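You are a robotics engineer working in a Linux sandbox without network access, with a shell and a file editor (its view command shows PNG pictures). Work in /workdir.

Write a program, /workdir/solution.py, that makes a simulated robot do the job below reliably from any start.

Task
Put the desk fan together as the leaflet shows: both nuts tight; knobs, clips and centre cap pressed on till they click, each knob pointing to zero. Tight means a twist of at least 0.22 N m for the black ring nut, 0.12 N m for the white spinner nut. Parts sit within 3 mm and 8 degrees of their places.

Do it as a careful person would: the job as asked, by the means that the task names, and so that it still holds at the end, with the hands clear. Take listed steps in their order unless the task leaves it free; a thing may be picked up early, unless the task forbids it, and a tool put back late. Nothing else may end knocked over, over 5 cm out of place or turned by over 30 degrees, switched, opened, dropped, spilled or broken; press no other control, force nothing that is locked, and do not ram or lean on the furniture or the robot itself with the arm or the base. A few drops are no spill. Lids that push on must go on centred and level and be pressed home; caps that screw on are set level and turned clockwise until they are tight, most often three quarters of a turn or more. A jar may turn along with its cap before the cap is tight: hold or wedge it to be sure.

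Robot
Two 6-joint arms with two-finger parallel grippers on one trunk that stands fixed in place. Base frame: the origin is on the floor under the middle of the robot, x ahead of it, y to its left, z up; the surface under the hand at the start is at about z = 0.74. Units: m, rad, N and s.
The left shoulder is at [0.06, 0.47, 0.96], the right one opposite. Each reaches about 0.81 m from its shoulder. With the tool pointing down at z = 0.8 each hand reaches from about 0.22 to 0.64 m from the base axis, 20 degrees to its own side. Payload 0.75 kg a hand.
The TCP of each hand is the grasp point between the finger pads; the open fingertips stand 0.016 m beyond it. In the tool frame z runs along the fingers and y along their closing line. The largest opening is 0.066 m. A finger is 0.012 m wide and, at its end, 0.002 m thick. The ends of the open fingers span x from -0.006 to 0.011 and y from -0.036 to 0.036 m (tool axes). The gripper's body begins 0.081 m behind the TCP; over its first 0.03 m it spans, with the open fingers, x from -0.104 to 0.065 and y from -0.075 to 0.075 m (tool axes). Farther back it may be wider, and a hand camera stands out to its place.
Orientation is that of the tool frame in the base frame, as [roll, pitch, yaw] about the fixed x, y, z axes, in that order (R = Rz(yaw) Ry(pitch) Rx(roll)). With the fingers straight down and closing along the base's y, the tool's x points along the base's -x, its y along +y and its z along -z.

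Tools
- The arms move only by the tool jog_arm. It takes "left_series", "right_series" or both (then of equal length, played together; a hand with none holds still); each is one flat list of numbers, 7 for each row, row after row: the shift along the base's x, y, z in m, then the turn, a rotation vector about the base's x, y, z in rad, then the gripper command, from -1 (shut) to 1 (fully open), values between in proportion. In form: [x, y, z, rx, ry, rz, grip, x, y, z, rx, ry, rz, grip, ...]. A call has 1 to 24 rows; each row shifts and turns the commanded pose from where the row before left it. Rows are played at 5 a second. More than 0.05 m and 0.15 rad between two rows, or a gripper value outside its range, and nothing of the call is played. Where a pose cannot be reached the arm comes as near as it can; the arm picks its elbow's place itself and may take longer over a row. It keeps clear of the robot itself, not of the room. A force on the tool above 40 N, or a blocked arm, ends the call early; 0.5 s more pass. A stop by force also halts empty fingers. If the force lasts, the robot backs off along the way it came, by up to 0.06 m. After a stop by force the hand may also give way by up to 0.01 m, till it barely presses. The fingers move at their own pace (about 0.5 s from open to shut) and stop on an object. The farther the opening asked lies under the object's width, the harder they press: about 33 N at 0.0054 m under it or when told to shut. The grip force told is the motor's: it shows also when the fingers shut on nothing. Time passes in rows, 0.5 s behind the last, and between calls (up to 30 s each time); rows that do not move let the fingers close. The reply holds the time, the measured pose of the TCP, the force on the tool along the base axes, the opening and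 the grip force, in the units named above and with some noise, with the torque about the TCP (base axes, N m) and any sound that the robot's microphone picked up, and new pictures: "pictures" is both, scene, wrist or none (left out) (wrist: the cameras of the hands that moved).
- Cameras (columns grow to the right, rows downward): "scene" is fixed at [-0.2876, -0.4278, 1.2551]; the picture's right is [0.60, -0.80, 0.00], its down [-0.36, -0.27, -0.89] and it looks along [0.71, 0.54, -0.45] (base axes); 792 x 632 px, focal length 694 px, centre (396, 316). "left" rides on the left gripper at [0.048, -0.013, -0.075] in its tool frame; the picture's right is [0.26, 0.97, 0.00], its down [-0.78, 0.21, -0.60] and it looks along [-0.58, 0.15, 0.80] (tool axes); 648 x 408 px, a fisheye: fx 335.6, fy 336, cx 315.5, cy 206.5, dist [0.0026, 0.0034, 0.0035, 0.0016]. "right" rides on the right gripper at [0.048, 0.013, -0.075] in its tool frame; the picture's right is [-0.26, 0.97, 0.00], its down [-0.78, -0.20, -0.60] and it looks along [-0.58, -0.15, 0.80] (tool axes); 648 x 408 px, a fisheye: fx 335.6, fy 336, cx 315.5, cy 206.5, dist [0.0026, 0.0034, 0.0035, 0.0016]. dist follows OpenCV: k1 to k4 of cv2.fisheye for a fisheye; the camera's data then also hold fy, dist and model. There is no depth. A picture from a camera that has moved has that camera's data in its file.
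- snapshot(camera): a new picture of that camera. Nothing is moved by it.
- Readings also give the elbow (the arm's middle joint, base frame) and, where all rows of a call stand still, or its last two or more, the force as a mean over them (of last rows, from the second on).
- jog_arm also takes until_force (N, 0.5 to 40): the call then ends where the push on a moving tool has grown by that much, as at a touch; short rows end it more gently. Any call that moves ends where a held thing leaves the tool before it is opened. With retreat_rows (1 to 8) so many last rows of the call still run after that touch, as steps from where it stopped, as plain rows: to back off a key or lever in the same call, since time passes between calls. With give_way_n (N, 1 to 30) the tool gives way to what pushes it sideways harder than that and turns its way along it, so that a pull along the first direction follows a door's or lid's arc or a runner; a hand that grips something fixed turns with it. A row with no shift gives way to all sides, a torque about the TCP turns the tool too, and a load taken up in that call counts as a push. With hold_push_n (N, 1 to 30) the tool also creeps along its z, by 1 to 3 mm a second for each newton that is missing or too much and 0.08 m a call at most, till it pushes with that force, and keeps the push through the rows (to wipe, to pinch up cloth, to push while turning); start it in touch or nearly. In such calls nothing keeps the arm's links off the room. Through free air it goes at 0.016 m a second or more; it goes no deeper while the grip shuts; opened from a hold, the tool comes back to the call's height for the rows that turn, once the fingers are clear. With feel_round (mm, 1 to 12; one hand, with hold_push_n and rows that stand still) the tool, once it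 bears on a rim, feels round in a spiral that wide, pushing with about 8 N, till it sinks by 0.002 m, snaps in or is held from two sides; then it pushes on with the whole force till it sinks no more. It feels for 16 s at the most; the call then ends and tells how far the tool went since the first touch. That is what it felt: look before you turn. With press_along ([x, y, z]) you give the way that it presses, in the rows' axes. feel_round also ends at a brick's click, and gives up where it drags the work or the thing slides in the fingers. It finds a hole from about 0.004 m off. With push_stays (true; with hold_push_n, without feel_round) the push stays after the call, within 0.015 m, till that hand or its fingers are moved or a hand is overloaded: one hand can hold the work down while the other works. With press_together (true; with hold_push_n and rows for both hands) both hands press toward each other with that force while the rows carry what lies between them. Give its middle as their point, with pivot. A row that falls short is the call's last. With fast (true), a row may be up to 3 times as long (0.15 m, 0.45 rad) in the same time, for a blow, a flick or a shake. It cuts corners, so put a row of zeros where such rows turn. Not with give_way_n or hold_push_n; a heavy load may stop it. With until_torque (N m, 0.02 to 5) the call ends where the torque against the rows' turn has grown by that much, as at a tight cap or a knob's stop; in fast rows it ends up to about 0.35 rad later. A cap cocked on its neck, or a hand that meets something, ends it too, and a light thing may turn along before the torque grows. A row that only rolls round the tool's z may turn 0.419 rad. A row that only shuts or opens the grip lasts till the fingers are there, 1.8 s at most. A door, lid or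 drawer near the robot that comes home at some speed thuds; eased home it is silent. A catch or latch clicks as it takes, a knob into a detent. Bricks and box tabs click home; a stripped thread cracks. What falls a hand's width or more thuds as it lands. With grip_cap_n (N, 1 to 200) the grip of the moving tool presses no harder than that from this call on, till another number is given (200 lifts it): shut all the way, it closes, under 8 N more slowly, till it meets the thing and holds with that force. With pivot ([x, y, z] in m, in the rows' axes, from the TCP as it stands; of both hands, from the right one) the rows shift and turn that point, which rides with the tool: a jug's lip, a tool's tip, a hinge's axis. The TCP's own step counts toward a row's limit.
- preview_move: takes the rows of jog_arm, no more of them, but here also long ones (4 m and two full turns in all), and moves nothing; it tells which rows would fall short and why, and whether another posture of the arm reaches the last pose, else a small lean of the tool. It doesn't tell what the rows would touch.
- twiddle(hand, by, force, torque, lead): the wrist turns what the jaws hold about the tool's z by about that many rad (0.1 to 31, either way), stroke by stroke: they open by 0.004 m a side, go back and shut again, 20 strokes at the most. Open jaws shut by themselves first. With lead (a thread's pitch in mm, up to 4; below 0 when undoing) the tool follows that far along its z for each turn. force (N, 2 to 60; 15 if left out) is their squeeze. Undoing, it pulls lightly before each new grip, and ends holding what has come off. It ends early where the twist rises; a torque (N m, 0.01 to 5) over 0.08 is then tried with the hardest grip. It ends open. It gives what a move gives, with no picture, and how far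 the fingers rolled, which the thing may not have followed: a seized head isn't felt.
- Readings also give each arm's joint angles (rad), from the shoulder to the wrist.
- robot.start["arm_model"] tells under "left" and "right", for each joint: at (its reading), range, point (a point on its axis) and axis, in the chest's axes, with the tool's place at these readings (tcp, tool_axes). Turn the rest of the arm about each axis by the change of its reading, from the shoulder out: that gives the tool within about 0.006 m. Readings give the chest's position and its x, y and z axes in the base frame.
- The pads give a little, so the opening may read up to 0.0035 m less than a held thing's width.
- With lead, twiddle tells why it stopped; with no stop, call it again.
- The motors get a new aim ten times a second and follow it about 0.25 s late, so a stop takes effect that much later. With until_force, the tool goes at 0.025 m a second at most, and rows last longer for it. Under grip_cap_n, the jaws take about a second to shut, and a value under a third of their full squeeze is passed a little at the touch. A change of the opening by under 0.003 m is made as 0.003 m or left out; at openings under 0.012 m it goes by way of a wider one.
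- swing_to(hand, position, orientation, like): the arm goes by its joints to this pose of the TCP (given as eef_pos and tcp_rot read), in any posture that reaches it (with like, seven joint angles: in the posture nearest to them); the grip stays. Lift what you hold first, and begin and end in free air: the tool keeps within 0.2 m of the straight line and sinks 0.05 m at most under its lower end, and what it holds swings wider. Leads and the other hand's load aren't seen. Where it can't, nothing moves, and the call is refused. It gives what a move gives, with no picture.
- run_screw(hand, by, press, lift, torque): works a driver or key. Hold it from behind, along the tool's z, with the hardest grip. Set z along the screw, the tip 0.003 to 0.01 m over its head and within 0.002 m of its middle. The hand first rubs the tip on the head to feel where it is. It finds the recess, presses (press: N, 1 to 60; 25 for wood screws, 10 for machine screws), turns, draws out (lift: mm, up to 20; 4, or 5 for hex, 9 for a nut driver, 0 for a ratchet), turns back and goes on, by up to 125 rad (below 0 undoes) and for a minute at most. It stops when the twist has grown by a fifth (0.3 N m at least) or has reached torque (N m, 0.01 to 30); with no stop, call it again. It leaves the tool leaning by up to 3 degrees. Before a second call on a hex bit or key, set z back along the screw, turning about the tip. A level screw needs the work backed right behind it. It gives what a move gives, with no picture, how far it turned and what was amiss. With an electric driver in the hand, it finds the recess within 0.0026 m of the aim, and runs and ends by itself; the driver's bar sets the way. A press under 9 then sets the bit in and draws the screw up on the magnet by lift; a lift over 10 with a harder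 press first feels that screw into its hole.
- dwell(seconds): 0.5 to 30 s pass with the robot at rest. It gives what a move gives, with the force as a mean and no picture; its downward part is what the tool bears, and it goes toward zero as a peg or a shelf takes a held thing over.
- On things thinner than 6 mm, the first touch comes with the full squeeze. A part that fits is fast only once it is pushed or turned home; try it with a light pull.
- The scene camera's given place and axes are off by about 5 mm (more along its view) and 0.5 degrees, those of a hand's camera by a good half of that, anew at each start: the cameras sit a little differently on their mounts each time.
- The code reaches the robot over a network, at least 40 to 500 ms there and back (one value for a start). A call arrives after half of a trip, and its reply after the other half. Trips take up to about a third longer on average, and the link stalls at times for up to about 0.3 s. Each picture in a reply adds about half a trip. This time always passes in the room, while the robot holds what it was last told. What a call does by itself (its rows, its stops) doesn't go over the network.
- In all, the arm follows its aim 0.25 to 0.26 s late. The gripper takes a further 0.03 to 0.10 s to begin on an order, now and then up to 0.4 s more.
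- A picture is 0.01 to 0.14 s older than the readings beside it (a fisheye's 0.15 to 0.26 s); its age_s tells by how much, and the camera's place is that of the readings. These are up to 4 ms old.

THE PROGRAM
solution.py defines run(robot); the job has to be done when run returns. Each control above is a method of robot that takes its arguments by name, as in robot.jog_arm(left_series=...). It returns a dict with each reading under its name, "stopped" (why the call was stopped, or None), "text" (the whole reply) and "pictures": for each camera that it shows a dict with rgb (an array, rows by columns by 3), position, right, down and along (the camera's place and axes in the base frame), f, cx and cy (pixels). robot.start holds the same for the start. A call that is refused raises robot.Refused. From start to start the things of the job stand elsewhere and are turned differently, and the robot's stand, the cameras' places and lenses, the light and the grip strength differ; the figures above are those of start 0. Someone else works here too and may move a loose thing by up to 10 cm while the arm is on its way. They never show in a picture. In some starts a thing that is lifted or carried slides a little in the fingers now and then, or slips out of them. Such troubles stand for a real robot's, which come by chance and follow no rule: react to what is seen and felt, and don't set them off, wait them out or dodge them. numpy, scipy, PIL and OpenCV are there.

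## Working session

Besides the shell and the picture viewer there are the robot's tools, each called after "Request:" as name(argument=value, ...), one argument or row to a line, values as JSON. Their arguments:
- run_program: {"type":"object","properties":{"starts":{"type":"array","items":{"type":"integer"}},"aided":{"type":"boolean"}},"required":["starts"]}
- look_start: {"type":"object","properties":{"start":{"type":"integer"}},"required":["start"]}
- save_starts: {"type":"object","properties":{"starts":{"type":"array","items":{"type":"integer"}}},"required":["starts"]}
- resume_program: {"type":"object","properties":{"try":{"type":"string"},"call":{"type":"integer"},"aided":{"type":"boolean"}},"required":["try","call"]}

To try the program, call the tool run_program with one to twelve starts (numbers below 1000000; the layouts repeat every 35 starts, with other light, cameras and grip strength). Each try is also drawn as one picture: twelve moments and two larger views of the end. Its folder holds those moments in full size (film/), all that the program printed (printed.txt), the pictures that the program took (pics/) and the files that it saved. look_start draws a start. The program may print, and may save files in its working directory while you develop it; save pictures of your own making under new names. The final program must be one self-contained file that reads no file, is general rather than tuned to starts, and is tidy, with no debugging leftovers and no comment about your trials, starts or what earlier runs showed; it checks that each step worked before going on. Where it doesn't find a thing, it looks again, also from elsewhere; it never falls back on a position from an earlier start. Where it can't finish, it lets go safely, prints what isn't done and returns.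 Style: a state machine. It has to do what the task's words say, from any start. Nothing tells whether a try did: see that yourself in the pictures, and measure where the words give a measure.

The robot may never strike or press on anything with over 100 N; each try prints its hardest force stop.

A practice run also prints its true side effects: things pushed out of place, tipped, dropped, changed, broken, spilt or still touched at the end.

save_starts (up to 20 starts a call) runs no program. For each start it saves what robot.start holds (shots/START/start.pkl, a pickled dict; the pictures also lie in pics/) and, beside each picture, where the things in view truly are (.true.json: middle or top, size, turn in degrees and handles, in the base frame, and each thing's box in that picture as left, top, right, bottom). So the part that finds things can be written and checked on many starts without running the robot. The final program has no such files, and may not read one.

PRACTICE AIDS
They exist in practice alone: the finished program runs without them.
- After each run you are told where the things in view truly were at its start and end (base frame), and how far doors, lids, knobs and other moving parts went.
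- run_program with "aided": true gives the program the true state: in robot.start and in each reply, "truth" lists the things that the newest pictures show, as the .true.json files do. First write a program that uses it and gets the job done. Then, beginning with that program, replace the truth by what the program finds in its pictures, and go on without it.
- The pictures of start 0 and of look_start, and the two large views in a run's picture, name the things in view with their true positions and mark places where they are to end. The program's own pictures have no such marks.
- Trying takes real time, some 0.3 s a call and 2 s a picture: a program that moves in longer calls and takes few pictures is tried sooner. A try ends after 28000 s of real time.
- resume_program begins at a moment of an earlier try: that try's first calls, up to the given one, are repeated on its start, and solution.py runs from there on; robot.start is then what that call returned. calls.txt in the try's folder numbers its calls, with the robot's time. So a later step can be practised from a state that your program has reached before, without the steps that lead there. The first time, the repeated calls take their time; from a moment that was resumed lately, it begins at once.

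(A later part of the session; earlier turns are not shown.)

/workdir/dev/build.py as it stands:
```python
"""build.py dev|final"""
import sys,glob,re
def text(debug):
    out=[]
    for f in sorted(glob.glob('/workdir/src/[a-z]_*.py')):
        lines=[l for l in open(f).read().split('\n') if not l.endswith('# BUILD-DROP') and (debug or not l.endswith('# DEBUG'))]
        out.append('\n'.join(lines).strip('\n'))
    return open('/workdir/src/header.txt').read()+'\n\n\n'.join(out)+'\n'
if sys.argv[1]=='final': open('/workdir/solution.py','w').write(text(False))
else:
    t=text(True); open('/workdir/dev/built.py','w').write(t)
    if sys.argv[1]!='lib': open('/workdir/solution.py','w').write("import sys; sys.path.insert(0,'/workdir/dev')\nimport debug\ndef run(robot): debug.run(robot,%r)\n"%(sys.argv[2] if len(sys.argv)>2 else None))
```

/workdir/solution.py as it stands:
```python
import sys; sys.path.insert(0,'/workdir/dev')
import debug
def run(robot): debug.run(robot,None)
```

Request:
run_program(
  starts=[128,133,136,138,129,131,143,144,145,146,147,148],
  aided=true,
)

```text
start 128: the program ran to its end; ended at 1961 s after 714 calls; force stops 0; side effects: none; picture: runs/060_start128/film.png
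truly, at the start (base frame, m): desk fan stand middle [0.533, 0.043, 0.82], turned -106.0 degrees; small white guard middle [0.56, 0.238, 0.772], turned 95.0 degrees; hub spacer middle [0.369, 0.111, 0.752], turned 152.0 degrees; small orange propeller middle [0.344, 0.398, 0.758], turned -172.0 degrees; small teal guard middle [0.524, -0.148, 0.77], turned -90.0 degrees; black speed knob middle [0.364, -0.117, 0.756], turned -84.0 degrees; red timer knob middle [0.276, 0.262, 0.756], turned 32.0 degrees; black ring nut middle [0.56, 0.392, 0.753], turned -74.0 degrees; white spinner nut middle [0.485, 0.445, 0.755], turned -46.0 degrees; rim clip middle [0.418, -0.263, 0.754], turned 25.0 degrees; rim clip middle [0.471, -0.349, 0.746], turned -10.0 degrees; rim clip middle [0.532, -0.255, 0.754], turned 101.0 degrees; rim clip middle [0.422, -0.09, 0.754], turned 33.0 degrees; centre cap middle [0.305, -0.255, 0.755], turned 157.0 degrees; grey work board middle [0.443, 0.057, 0.744], turned -90.0 degrees
truly, at the end (base frame, m): desk fan stand middle [0.331, 0.023, 0.82], turned -100.0 degrees; small white guard middle [0.352, 0.02, 0.86], turned 80.0 degrees; small orange propeller middle [0.354, 0.025, 0.872], turned 79.0 degrees; small teal guard middle [0.353, 0.019, 0.894], turned -100.0 degrees; black speed knob middle [0.293, 0.063, 0.777], turned -98.0 degrees; red timer knob middle [0.282, 0.0, 0.777], turned -102.0 degrees; black ring nut middle [0.352, 0.019, 0.846], turned 13.0 degrees; white spinner nut middle [0.352, 0.019, 0.89], turned 38.0 degrees; rim clip middle [0.401, -0.049, 0.883], turned 126.0 degrees; rim clip middle [0.304, 0.088, 0.883], turned -168.0 degrees; rim clip middle [0.284, -0.029, 0.883], turned 120.0 degrees; rim clip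 middle [0.421, 0.068, 0.883], turned -86.0 degrees; centre cap middle [0.353, 0.019, 0.912], turned -152.0 degrees; purple plug middle [0.543, 0.541, 0.746], turned 90.0 degrees; red plug middle [0.543, 0.583, 0.746], turned 90.0 degrees; white plug middle [0.543, 0.625, 0.746], turned 90.0 degrees
The fan is put together.

start 133: the program ran to its end; ended at 1948 s after 808 calls; force stops 0; side effects: none; picture: runs/060_start133/film.png
truly, at the start (base frame, m): desk fan stand middle [0.416, -0.005, 0.82], turned -3.0 degrees; small white guard middle [0.553, 0.21, 0.772], turned 82.0 degrees; hub spacer middle [0.448, 0.091, 0.752], turned 77.0 degrees; small orange propeller middle [0.331, 0.3, 0.758], turned -14.0 degrees; small teal guard middle [0.525, -0.202, 0.77], turned -92.0 degrees; black speed knob middle [0.311, -0.005, 0.756], turned -147.0 degrees; black ring nut middle [0.626, 0.049, 0.753], turned -122.0 degrees; white spinner nut middle [0.435, 0.302, 0.755], turned 11.0 degrees; rim clip middle [0.566, 0.08, 0.754], turned 145.0 degrees; rim clip middle [0.279, 0.036, 0.754], turned 177.0 degrees; rim clip middle [0.371, -0.382, 0.754], turned 130.0 degrees; rim clip middle [0.539, -0.032, 0.754], turned -98.0 degrees; centre cap middle [0.343, -0.217, 0.755], turned -133.0 degrees; grey work board middle [0.45, 0.005, 0.744], turned -92.0 degrees
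truly, at the end (base frame, m): desk fan stand middle [0.335, 0.007, 0.82], turned -87.0 degrees; small white guard middle [0.357, 0.009, 0.86], turned 96.0 degrees; hub spacer middle [0.357, 0.008, 0.857], turned 55.0 degrees; small orange propeller middle [0.361, 0.005, 0.872], turned -35.0 degrees; small teal guard middle [0.357, 0.008, 0.894], turned -84.0 degrees; black speed knob middle [0.289, 0.036, 0.777], turned -85.0 degrees; red timer knob middle [0.293, -0.027, 0.777], turned -83.0 degrees; black ring nut middle [0.357, 0.009, 0.846], turned -82.0 degrees; white spinner nut middle [0.357, 0.009, 0.89], turned 108.0 degrees; rim clip middle [0.292, 0.062, 0.883], turned 146.0 degrees; rim clip middle [0.41, 0.073, 0.883], turned 177.0 degrees; rim clip middle [0.304, -0.056, 0.883], turned 166.0 degrees; rim clip middle [0.422, -0.045, 0.883], turned -27.0 degrees; centre cap middle [0.357, 0.008, 0.912], turned -129.0 degrees; purple plug middle [0.543, 0.491, 0.746], turned 90.0 degrees; red plug middle [0.543, 0.533, 0.746], turned 90.0 degrees
Setback in step 'approach': the speed knob is not where it was
The fan is put together.

start 136: the program ran to its end; ended at 2086 s after 800 calls; force stops 0; side effects: none; picture: runs/060_start136/film.png
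truly, at the start (base frame, m): desk fan stand middle [0.535, -0.01, 0.82], turned -7.0 degrees; small white guard middle [0.52, 0.162, 0.772], turned -90.0 degrees; hub spacer middle [0.329, 0.297, 0.752], turned -20.0 degrees; small orange propeller middle [0.348, 0.171, 0.758], turned -90.0 degrees; small teal guard middle [0.558, -0.203, 0.77], turned 84.0 degrees; black speed knob middle [0.433, -0.064, 0.756], turned 176.0 degrees; red timer knob middle [0.296, -0.021, 0.756], turned -173.0 degrees; black ring nut middle [0.561, 0.343, 0.753], turned 128.0 degrees; white spinner nut middle [0.273, 0.075, 0.755], turned 7.0 degrees; rim clip middle [0.37, -0.181, 0.754], turned -27.0 degrees; rim clip middle [0.412, -0.27, 0.754], turned 164.0 degrees; rim clip middle [0.427, -0.423, 0.754], turned -15.0 degrees; rim clip middle [0.418, -0.134, 0.754], turned -10.0 degrees; centre cap middle [0.484, -0.331, 0.755], turned -179.0 degrees; grey work board middle [0.44, -0.043, 0.744], turned -90.0 degrees; leaflet middle [0.776, -0.034, 0.873], turned -92.0 degrees
truly, at the end (base frame, m): desk fan stand middle [0.341, -0.003, 0.82], turned -92.0 degrees; small white guard middle [0.363, -0.003, 0.86], turned -93.0 degrees; hub spacer middle [0.363, -0.004, 0.857], turned 27.0 degrees; small orange propeller middle [0.357, -0.005, 0.872], turned -165.0 degrees; small teal guard middle [0.363, -0.003, 0.894], turned 87.0 degrees; black speed knob middle [0.298, 0.031, 0.777], turned -94.0 degrees; red timer knob middle [0.296, -0.033, 0.777], turned -90.0 degrees; black ring nut middle [0.363, -0.004, 0.846], turned -135.0 degrees; white spinner nut middle [0.363, -0.004, 0.89], turned -73.0 degrees; rim clip middle [0.301, -0.06, 0.883], turned 11.0 degrees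; rim clip middle [0.419, -0.066, 0.883], turned -99.0 degrees; rim clip middle [0.306, 0.059, 0.883], turned -67.0 degrees; rim clip middle [0.425, 0.053, 0.883], turned -117.0 degrees; centre cap middle [0.363, -0.003, 0.912], turned 172.0 degrees; purple plug middle [0.543, 0.441, 0.746], turned 90.0 degrees; red plug middle [0.543, 0.483, 0.746], turned 90.0 degrees
Setback in step 'approach': the spinner nut is not where it was
Setback in step 'offer': stopped in row 9 (left hand): the held thing left the tool; the commanded pose is now
The fan is put together.

start 138: the program ran to its end; ended at 1937 s after 862 calls; force stops 0; side effects: none; picture: runs/060_start138/film.png
truly, at the start (base frame, m): desk fan stand middle [0.54, 0.182, 0.82], turned -90.0 degrees; small white guard middle [0.613, 0.334, 0.772], turned 178.0 degrees; hub spacer middle [0.667, 0.537, 0.752], turned 168.0 degrees; small orange propeller middle [0.37, 0.441, 0.758], turned 48.0 degrees; small teal guard middle [0.586, -0.024, 0.77], turned -90.0 degrees; black speed knob middle [0.497, 0.436, 0.756], turned 175.0 degrees; red timer knob middle [0.349, -0.066, 0.756], turned 56.0 degrees; black ring nut middle [0.607, 0.535, 0.753], turned -92.0 degrees; white spinner nut middle [0.434, 0.177, 0.755], turned -34.0 degrees; rim clip middle [0.41, -0.178, 0.754], turned -163.0 degrees; rim clip middle [0.396, 0.221, 0.754], turned -75.0 degrees; rim clip middle [0.635, -0.172, 0.754], turned 166.0 degrees; rim clip middle [0.49, 0.09, 0.754], turned 34.0 degrees; centre cap middle [0.325, 0.042, 0.753], turned -110.0 degrees; grey work board middle [0.507, 0.182, 0.744], turned -90.0 degrees
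truly, at the end (base frame, m): desk fan stand middle [0.378, 0.048, 0.82], turned -103.0 degrees; small white guard middle [0.399, 0.043, 0.86], turned 167.0 degrees; hub spacer middle [0.399, 0.043, 0.857], turned 113.0 degrees; small orange propeller middle [0.404, 0.04, 0.872], turned -35.0 degrees; small teal guard middle [0.4, 0.043, 0.894], turned -103.0 degrees; black speed knob middle [0.342, 0.089, 0.777], turned -103.0 degrees; red timer knob middle [0.328, 0.026, 0.777], turned -104.0 degrees; black ring nut middle [0.399, 0.043, 0.846], turned 5.0 degrees; white spinner nut middle [0.399, 0.043, 0.89], turned 85.0 degrees; rim clip middle [0.328, -0.002, 0.883], turned -164.0 degrees; rim clip middle [0.355, 0.114, 0.883], turned -89.0 degrees; rim clip middle [0.471, 0.087, 0.883], turned 119.0 degrees; rim clip middle [0.444, -0.029, 0.883], turned 127.0 degrees; centre cap middle [0.4, 0.043, 0.912], turned -62.0 degrees; grey work board middle [0.507, 0.182, 0.744], turned -90.0 degrees
Setback in step 'inspect': the teal guard is not in its place
The fan is put together.

start 129: the program ran to its end; ended at 1703 s after 739 calls; force stops 0; side effects: none; picture: runs/060_start129/film.png
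truly, at the start (base frame, m): desk fan stand middle [0.477, 0.057, 0.82], turned -90.0 degrees; small white guard middle [0.554, 0.228, 0.772], turned 176.0 degrees; hub spacer middle [0.297, 0.185, 0.752], turned -97.0 degrees; small orange propeller middle [0.341, 0.354, 0.758], turned 61.0 degrees; small teal guard middle [0.478, -0.245, 0.77], turned -6.0 degrees; black speed knob middle [0.59, -0.01, 0.756], turned -152.0 degrees; red timer knob middle [0.332, -0.313, 0.756], turned -63.0 degrees; black ring nut middle [0.563, 0.363, 0.753], turned -2.0 degrees; white spinner nut middle [0.472, 0.456, 0.752], turned 17.0 degrees; rim clip middle [0.298, -0.093, 0.754], turned 169.0 degrees; rim clip middle [0.333, 0.179, 0.754], turned -149.0 degrees; rim clip middle [0.342, -0.105, 0.754], turned -62.0 degrees; rim clip middle [0.298, -0.162, 0.754], turned -155.0 degrees; centre cap middle [0.329, -0.252, 0.755], turned 24.0 degrees; grey work board middle [0.444, 0.057, 0.744], turned -90.0 degrees
truly, at the end (base frame, m): desk fan stand middle [0.331, 0.004, 0.82], turned -84.0 degrees; small white guard middle [0.354, 0.006, 0.86], turned -174.0 degrees; small orange propeller middle [0.353, 0.001, 0.872], turned -95.0 degrees; small teal guard middle [0.353, 0.005, 0.894], turned 6.0 degrees; black speed knob middle [0.284, 0.031, 0.777], turned -83.0 degrees; red timer knob middle [0.291, -0.033, 0.777], turned -84.0 degrees; black ring nut middle [0.353, 0.006, 0.846], turned 85.0 degrees; white spinner nut middle [0.353, 0.006, 0.89], turned 161.0 degrees; rim clip middle [0.406, 0.071, 0.883], turned 55.0 degrees; rim clip middle [0.288, 0.059, 0.883], turned 177.0 degrees; rim clip middle [0.419, -0.047, 0.883], turned -21.0 degrees; rim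 clip middle [0.301, -0.06, 0.883], turned -111.0 degrees; centre cap middle [0.353, 0.005, 0.912], turned 10.0 degrees; purple plug middle [0.543, 0.541, 0.746], turned 90.0 degrees; red plug middle [0.543, 0.583, 0.746], turned 90.0 degrees; white plug middle [0.543, 0.625, 0.746], turned 90.0 degrees
The fan is put together.

start 131: the program ran to its end; ended at 1881 s after 753 calls; force stops 0; side effects: none; picture: runs/060_start131/film.png
truly, at the start (base frame, m): desk fan stand middle [0.523, 0.026, 0.82], turned -100.0 degrees; small white guard middle [0.624, 0.284, 0.772], turned 118.0 degrees; hub spacer middle [0.366, 0.344, 0.752], turned -58.0 degrees; small orange propeller middle [0.352, 0.215, 0.758], turned 84.0 degrees; small teal guard middle [0.461, -0.19, 0.77], turned 87.0 degrees; black speed knob middle [0.4, -0.063, 0.756], turned -95.0 degrees; red timer knob middle [0.277, 0.098, 0.753], turned 80.0 degrees; black ring nut middle [0.428, 0.354, 0.752], turned 65.0 degrees; white spinner nut middle [0.46, 0.163, 0.755], turned 179.0 degrees; rim clip middle [0.641, -0.2, 0.746], turned 9.0 degrees; rim clip middle [0.278, -0.321, 0.754], turned -152.0 degrees; rim clip middle [0.307, -0.217, 0.754], turned 171.0 degrees; rim clip middle [0.573, -0.138, 0.754], turned 161.0 degrees; centre cap middle [0.335, -0.387, 0.755], turned -16.0 degrees; grey work board middle [0.455, -0.044, 0.744], turned -93.0 degrees
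truly, at the end (base frame, m): desk fan stand middle [0.336, -0.013, 0.82], turned -81.0 degrees; small white guard middle [0.358, -0.01, 0.86], turned 98.0 degrees; hub spacer middle [0.358, -0.01, 0.857], turned -162.0 degrees; small orange propeller middle [0.358, -0.004, 0.872], turned 86.0 degrees; small teal guard middle [0.358, -0.009, 0.894], turned 98.0 degrees; black speed knob middle [0.288, 0.012, 0.777], turned -84.0 degrees; red timer knob middle [0.298, -0.051, 0.777], turned -82.0 degrees; black ring nut middle [0.358, -0.01, 0.846], turned 3.0 degrees; white spinner nut middle [0.358, -0.01, 0.89], turned -61.0 degrees; rim clip middle [0.409, 0.057, 0.883], turned -4.0 degrees; rim clip middle [0.291, 0.041, 0.883], turned 145.0 degrees; rim clip middle [0.307, -0.077, 0.883], turned -162.0 degrees; rim clip middle [0.425, -0.061, 0.883], turned -91.0 degrees; centre cap middle [0.358, -0.009, 0.912], turned 111.0 degrees; purple plug middle [0.543, 0.441, 0.746], turned 90.0 degrees; red plug middle [0.543, 0.483, 0.746], turned 90.0 degrees
Setback in step 'seat': the clip does not go down
The fan is put together.

start 143: the program ran to its end; ended at 1969 s after 878 calls; force stops 0; side effects: none; picture: runs/060_start143/film.png
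truly, at the start (base frame, m): desk fan stand middle [0.483, -0.045, 0.82], turned -89.0 degrees; small white guard middle [0.528, 0.179, 0.772], turned -95.0 degrees; hub spacer middle [0.57, 0.073, 0.752], turned 139.0 degrees; small orange propeller middle [0.341, 0.325, 0.758], turned 91.0 degrees; small teal guard middle [0.512, -0.241, 0.77], turned 71.0 degrees; black speed knob middle [0.332, -0.126, 0.756], turned -89.0 degrees; red timer knob middle [0.606, -0.097, 0.756], turned 147.0 degrees; black ring nut middle [0.557, 0.351, 0.752], turned 141.0 degrees; white spinner nut middle [0.337, 0.062, 0.755], turned -9.0 degrees; rim clip middle [0.484, -0.445, 0.746], turned -95.0 degrees; rim clip middle [0.378, -0.097, 0.754], turned -82.0 degrees; rim clip middle [0.348, -0.401, 0.754], turned -53.0 degrees; rim clip middle [0.388, -0.251, 0.754], turned 28.0 degrees; centre cap middle [0.533, -0.39, 0.755], turned -10.0 degrees; grey work board middle [0.45, -0.046, 0.744], turned -89.0 degrees
truly, at the end (base frame, m): desk fan stand middle [0.336, 0.001, 0.82], turned -92.0 degrees; small white guard middle [0.357, 0.0, 0.86], turned -93.0 degrees; hub spacer middle [0.357, 0.0, 0.857], turned 107.0 degrees; small orange propeller middle [0.357, 0.006, 0.872], turned 95.0 degrees; small teal guard middle [0.358, 0.0, 0.894], turned 87.0 degrees; black speed knob middle [0.293, 0.035, 0.777], turned -93.0 degrees; red timer knob middle [0.29, -0.029, 0.777], turned -93.0 degrees; black ring nut middle [0.358, 0.0, 0.846], turned 14.0 degrees; white spinner nut middle [0.358, 0.0, 0.89], turned -19.0 degrees; rim clip middle [0.301, 0.062, 0.883], turned -96.0 degrees; rim clip middle [0.419, 0.057, 0.883], turned -165.0 degrees; rim clip middle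 [0.414, -0.062, 0.883], turned 71.0 degrees; rim clip middle [0.295, -0.057, 0.883], turned 23.0 degrees; centre cap middle [0.358, 0.0, 0.912], turned 55.0 degrees; purple plug middle [0.543, 0.441, 0.746], turned 90.0 degrees; red plug middle [0.543, 0.483, 0.746], turned 90.0 degrees
Setback in step 'approach': the clip is not where it was
The fan is put together.

start 144: the program ran to its end; ended at 1786 s after 757 calls; force stops 0; side effects: none; picture: runs/060_start144/film.png
truly, at the start (base frame, m): desk fan stand middle [0.544, 0.137, 0.82], turned -18.0 degrees; small white guard middle [0.532, 0.355, 0.772], turned -90.0 degrees; hub spacer middle [0.401, 0.232, 0.752], turned -88.0 degrees; small orange propeller middle [0.359, 0.343, 0.758], turned 171.0 degrees; small teal guard middle [0.555, -0.103, 0.77], turned -3.0 degrees; black speed knob middle [0.271, 0.127, 0.754], turned -20.0 degrees; red timer knob middle [0.367, -0.217, 0.756], turned 28.0 degrees; black ring nut middle [0.321, 0.485, 0.753], turned 98.0 degrees; white spinner nut middle [0.383, 0.528, 0.755], turned 14.0 degrees; rim clip middle [0.355, 0.014, 0.754], turned -15.0 degrees; rim clip middle [0.423, 0.199, 0.754], turned 50.0 degrees; rim clip middle [0.445, -0.031, 0.754], turned -76.0 degrees; rim clip middle [0.374, -0.103, 0.754], turned -81.0 degrees; centre cap middle [0.325, -0.04, 0.755], turned 94.0 degrees; grey work board middle [0.452, 0.15, 0.744], turned -90.0 degrees
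truly, at the end (base frame, m): desk fan stand middle [0.33, -0.003, 0.82], turned -84.0 degrees; small white guard middle [0.353, 0.0, 0.86], turned -174.0 degrees; hub spacer middle [0.353, 0.0, 0.857], turned 147.0 degrees; small orange propeller middle [0.347, -0.003, 0.872], turned -155.0 degrees; small teal guard middle [0.353, 0.0, 0.894], turned 6.0 degrees; black speed knob middle [0.283, 0.025, 0.777], turned -84.0 degrees; red timer knob middle [0.29, -0.039, 0.777], turned -84.0 degrees; black ring nut middle [0.352, -0.001, 0.846], turned 158.0 degrees; rim clip middle [0.418, -0.054, 0.883], turned 99.0 degrees; rim clip middle [0.288, 0.053, 0.883], turned 36.0 degrees; rim clip middle [0.406, 0.065, 0.883], turned 40.0 degrees; rim clip middle [0.3, -0.066, 0.883], turned 42.0 degrees; centre cap middle [0.353, 0.0, 0.912], turned 54.0 degrees; grey work board middle [0.452, 0.15, 0.744], turned -90.0 degrees; purple plug middle [0.543, 0.641, 0.746], turned 90.0 degrees
The fan is put together.

start 145: the program ran to its end; ended at 2120 s after 930 calls; force stops 0; side effects: none; picture: runs/060_start145/film.png
truly, at the start (base frame, m): desk fan stand middle [0.517, 0.145, 0.82], turned -90.0 degrees; small white guard middle [0.524, 0.364, 0.772], turned -90.0 degrees; hub spacer middle [0.395, 0.507, 0.752], turned -23.0 degrees; small orange propeller middle [0.317, 0.348, 0.758], turned 41.0 degrees; small teal guard middle [0.54, -0.022, 0.77], turned -6.0 degrees; black speed knob middle [0.317, 0.501, 0.756], turned -175.0 degrees; red timer knob middle [0.348, 0.111, 0.756], turned -164.0 degrees; black ring nut middle [0.484, 0.552, 0.75], turned -152.0 degrees; white spinner nut middle [0.369, 0.224, 0.755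], turned -75.0 degrees; rim clip middle [0.259, 0.183, 0.746], turned -165.0 degrees; rim clip middle [0.45, -0.128, 0.754], turned 179.0 degrees; rim clip middle [0.349, -0.11, 0.754], turned 149.0 degrees; rim clip middle [0.265, -0.11, 0.746], turned -141.0 degrees; centre cap middle [0.521, -0.19, 0.755], turned 130.0 degrees; grey work board middle [0.452, 0.15, 0.744], turned -90.0 degrees
truly, at the end (base frame, m): desk fan stand middle [0.335, 0.003, 0.82], turned -86.0 degrees; small white guard middle [0.357, 0.005, 0.86], turned -176.0 degrees; hub spacer middle [0.357, 0.005, 0.857], turned -107.0 degrees; small orange propeller middle [0.358, 0.011, 0.872], turned 82.0 degrees; small teal guard middle [0.357, 0.005, 0.894], turned 4.0 degrees; black speed knob middle [0.289, 0.032, 0.777], turned -86.0 degrees; red timer knob middle [0.293, -0.031, 0.777], turned -82.0 degrees; black ring nut middle [0.357, 0.005, 0.846], turned 26.0 degrees; white spinner nut middle [0.357, 0.005, 0.89], turned 55.0 degrees; rim clip middle [0.294, 0.06, 0.883], turned -154.0 degrees; rim clip middle [0.412, 0.068, 0.883], turned 71.0 degrees; rim clip middle [0.42, -0.05, 0.883], turned -175.0 degrees; rim clip middle [0.301, -0.058, 0.883], turned -48.0 degrees; centre cap middle [0.357, 0.005, 0.912], turned -177.0 degrees; grey work board middle [0.452, 0.15, 0.744], turned -90.0 degrees
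Setback in step 'approach': the clip is not where it was
Setback in step 'insert': the clip does not go on
Setback in step 'insert': the clip does not go on
The fan is put together.

start 146: the program ran to its end; ended at 1917 s after 841 calls; force stops 0; side effects: none; picture: runs/060_start146/film.png
truly, at the start (base frame, m): desk fan stand middle [0.492, -0.049, 0.82], turned -91.0 degrees; small white guard middle [0.542, 0.155, 0.772], turned -91.0 degrees; hub spacer middle [0.426, 0.326, 0.752], turned 75.0 degrees; small orange propeller middle [0.327, 0.261, 0.758], turned 108.0 degrees; small teal guard middle [0.563, -0.27, 0.77], turned -173.0 degrees; black speed knob middle [0.48, 0.294, 0.756], turned 123.0 degrees; red timer knob middle [0.285, -0.076, 0.756], turned 144.0 degrees; black ring nut middle [0.606, 0.272, 0.753], turned -59.0 degrees; white spinner nut middle [0.431, 0.081, 0.755], turned -10.0 degrees; rim clip middle [0.495, -0.133, 0.754], turned -69.0 degrees; rim clip middle [0.375, 0.072, 0.754], turned 71.0 degrees; rim clip middle [0.596, -0.084, 0.754], turned 58.0 degrees; rim clip middle [0.338, -0.243, 0.754], turned -108.0 degrees; centre cap middle [0.408, -0.303, 0.755], turned -9.0 degrees; grey work board middle [0.459, -0.049, 0.744], turned -91.0 degrees
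truly, at the end (base frame, m): desk fan stand middle [0.342, 0.016, 0.82], turned -87.0 degrees; small white guard middle [0.364, 0.017, 0.86], turned -88.0 degrees; small orange propeller middle [0.36, 0.013, 0.872], turned -140.0 degrees; small teal guard middle [0.363, 0.017, 0.894], turned -178.0 degrees; black speed knob middle [0.297, 0.046, 0.777], turned -87.0 degrees; red timer knob middle [0.3, -0.017, 0.777], turned -87.0 degrees; black ring nut middle [0.364, 0.017, 0.846], turned 100.0 degrees; white spinner nut middle [0.364, 0.017, 0.89], turned 47.0 degrees; rim clip middle [0.307, -0.044, 0.883], turned -56.0 degrees; rim clip middle [0.421, 0.079, 0.883], turned 41.0 degrees; rim clip middle [0.302, 0.074, 0.883], turned 74.0 degrees; rim clip middle [0.426, -0.04, 0.883], turned 44.0 degrees; centre cap middle [0.363, 0.017, 0.912], turned 33.0 degrees; purple plug middle [0.543, 0.441, 0.746], turned 90.0 degrees; red plug middle [0.543, 0.483, 0.746], turned 90.0 degrees; white plug middle [0.543, 0.525, 0.746], turned 90.0 degrees
Setback in step 'offer': the fan does not show where it should stand
Setback in step 'insert': the clip does not go on
Setback in step 'insert': the clip does not go on
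The fan is put together.

start 147: the program ran to its end; ended at 1600 s after 674 calls; force stops 0; side effects: none; picture: runs/060_start147/film.png
truly, at the start (base frame, m): desk fan stand middle [0.389, -0.029, 0.82], turned -77.0 degrees; small white guard middle [0.56, 0.174, 0.772], turned -78.0 degrees; hub spacer middle [0.505, -0.031, 0.752], turned 63.0 degrees; small orange propeller middle [0.356, 0.171, 0.758], turned -90.0 degrees; small teal guard middle [0.479, -0.233, 0.77], turned 3.0 degrees; black speed knob middle [0.308, 0.354, 0.753], turned 61.0 degrees; red timer knob middle [0.384, 0.083, 0.756], turned 82.0 degrees; black ring nut middle [0.553, 0.338, 0.753], turned 46.0 degrees; white spinner nut middle [0.432, 0.344, 0.755], turned 139.0 degrees; rim clip middle [0.55, -0.335, 0.754], turned -104.0 degrees; rim clip middle [0.349, -0.237, 0.754], turned 76.0 degrees; rim clip middle [0.395, -0.443, 0.746], turned 27.0 degrees; rim clip middle [0.272, -0.313, 0.754], turned 94.0 degrees; centre cap middle [0.321, -0.298, 0.755], turned -138.0 degrees; grey work board middle [0.447, -0.043, 0.744], turned -90.0 degrees
truly, at the end (base frame, m): desk fan stand middle [0.341, -0.022, 0.82], turned -74.0 degrees; small white guard middle [0.362, -0.016, 0.86], turned -74.0 degrees; hub spacer middle [0.363, -0.015, 0.857], turned 51.0 degrees; small orange propeller middle [0.358, -0.018, 0.872], turned -154.0 degrees; small teal guard middle [0.362, -0.017, 0.894], turned -74.0 degrees; black speed knob middle [0.29, -0.003, 0.777], turned -74.0 degrees; red timer knob middle [0.308, -0.065, 0.777], turned -68.0 degrees; black ring nut middle [0.363, -0.016, 0.846], turned -167.0 degrees; white spinner nut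 middle [0.363, -0.016, 0.89], turned -107.0 degrees; rim clip middle [0.321, -0.089, 0.883], turned -57.0 degrees; rim clip middle [0.289, 0.025, 0.883], turned 12.0 degrees; rim clip middle [0.436, -0.057, 0.883], turned 91.0 degrees; rim clip middle [0.403, 0.058, 0.883], turned 3.0 degrees; centre cap middle [0.362, -0.017, 0.912], turned 179.0 degrees
The fan is put together.

start 148: the program ran to its end; ended at 1893 s after 801 calls; force stops 0; side effects: none; picture: runs/060_start148/film.png
truly, at the start (base frame, m): desk fan stand middle [0.485, 0.15, 0.82], turned -90.0 degrees; small white guard middle [0.485, 0.361, 0.772], turned -2.0 degrees; hub spacer middle [0.284, 0.447, 0.752], turned -20.0 degrees; small orange propeller middle [0.312, 0.278, 0.758], turned 116.0 degrees; small teal guard middle [0.571, -0.021, 0.77], turned 172.0 degrees; black speed knob middle [0.435, -0.05, 0.756], turned -20.0 degrees; red timer knob middle [0.612, 0.163, 0.756], turned 65.0 degrees; black ring nut middle [0.323, 0.548, 0.751], turned -157.0 degrees; white spinner nut middle [0.434, 0.504, 0.755], turned 30.0 degrees; rim clip middle [0.466, -0.23, 0.754], turned -157.0 degrees; rim clip middle [0.586, 0.093, 0.754], turned -101.0 degrees; rim clip middle [0.462, -0.136, 0.754], turned -152.0 degrees; rim clip middle [0.297, 0.015, 0.754], turned -56.0 degrees; centre cap middle [0.401, 0.013, 0.755], turned 51.0 degrees; grey work board middle [0.452, 0.15, 0.744], turned -90.0 degrees
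truly, at the end (base frame, m): desk fan stand middle [0.328, 0.005, 0.82], turned -87.0 degrees; small white guard middle [0.35, 0.006, 0.86], turned -88.0 degrees; hub spacer middle [0.35, 0.006, 0.857], turned -153.0 degrees; small orange propeller middle [0.35, 0.012, 0.872], turned 90.0 degrees; small teal guard middle [0.349, 0.006, 0.894], turned -178.0 degrees; black speed knob middle [0.282, 0.035, 0.777], turned -88.0 degrees; red timer knob middle [0.286, -0.029, 0.777], turned -87.0 degrees; black ring nut middle [0.35, 0.006, 0.846], turned -120.0 degrees; white spinner nut middle [0.35, 0.006, 0.89], turned 104.0 degrees; rim clip middle [0.411, -0.051, 0.883], turned -1.0 degrees; rim clip middle [0.288, 0.064, 0.883], turned -100.0 degrees; rim clip middle [0.292, -0.055, 0.883], turned -157.0 degrees; rim clip middle [0.407, 0.068, 0.883], turned -151.0 degrees; centre cap middle [0.349, 0.006, 0.912], turned 100.0 degrees; grey work board middle [0.452, 0.15, 0.744], turned -90.0 degrees; purple plug middle [0.543, 0.641, 0.746], turned 90.0 degrees
Setback in step 'approach': the ring nut is not where it was
The fan is put together.
```

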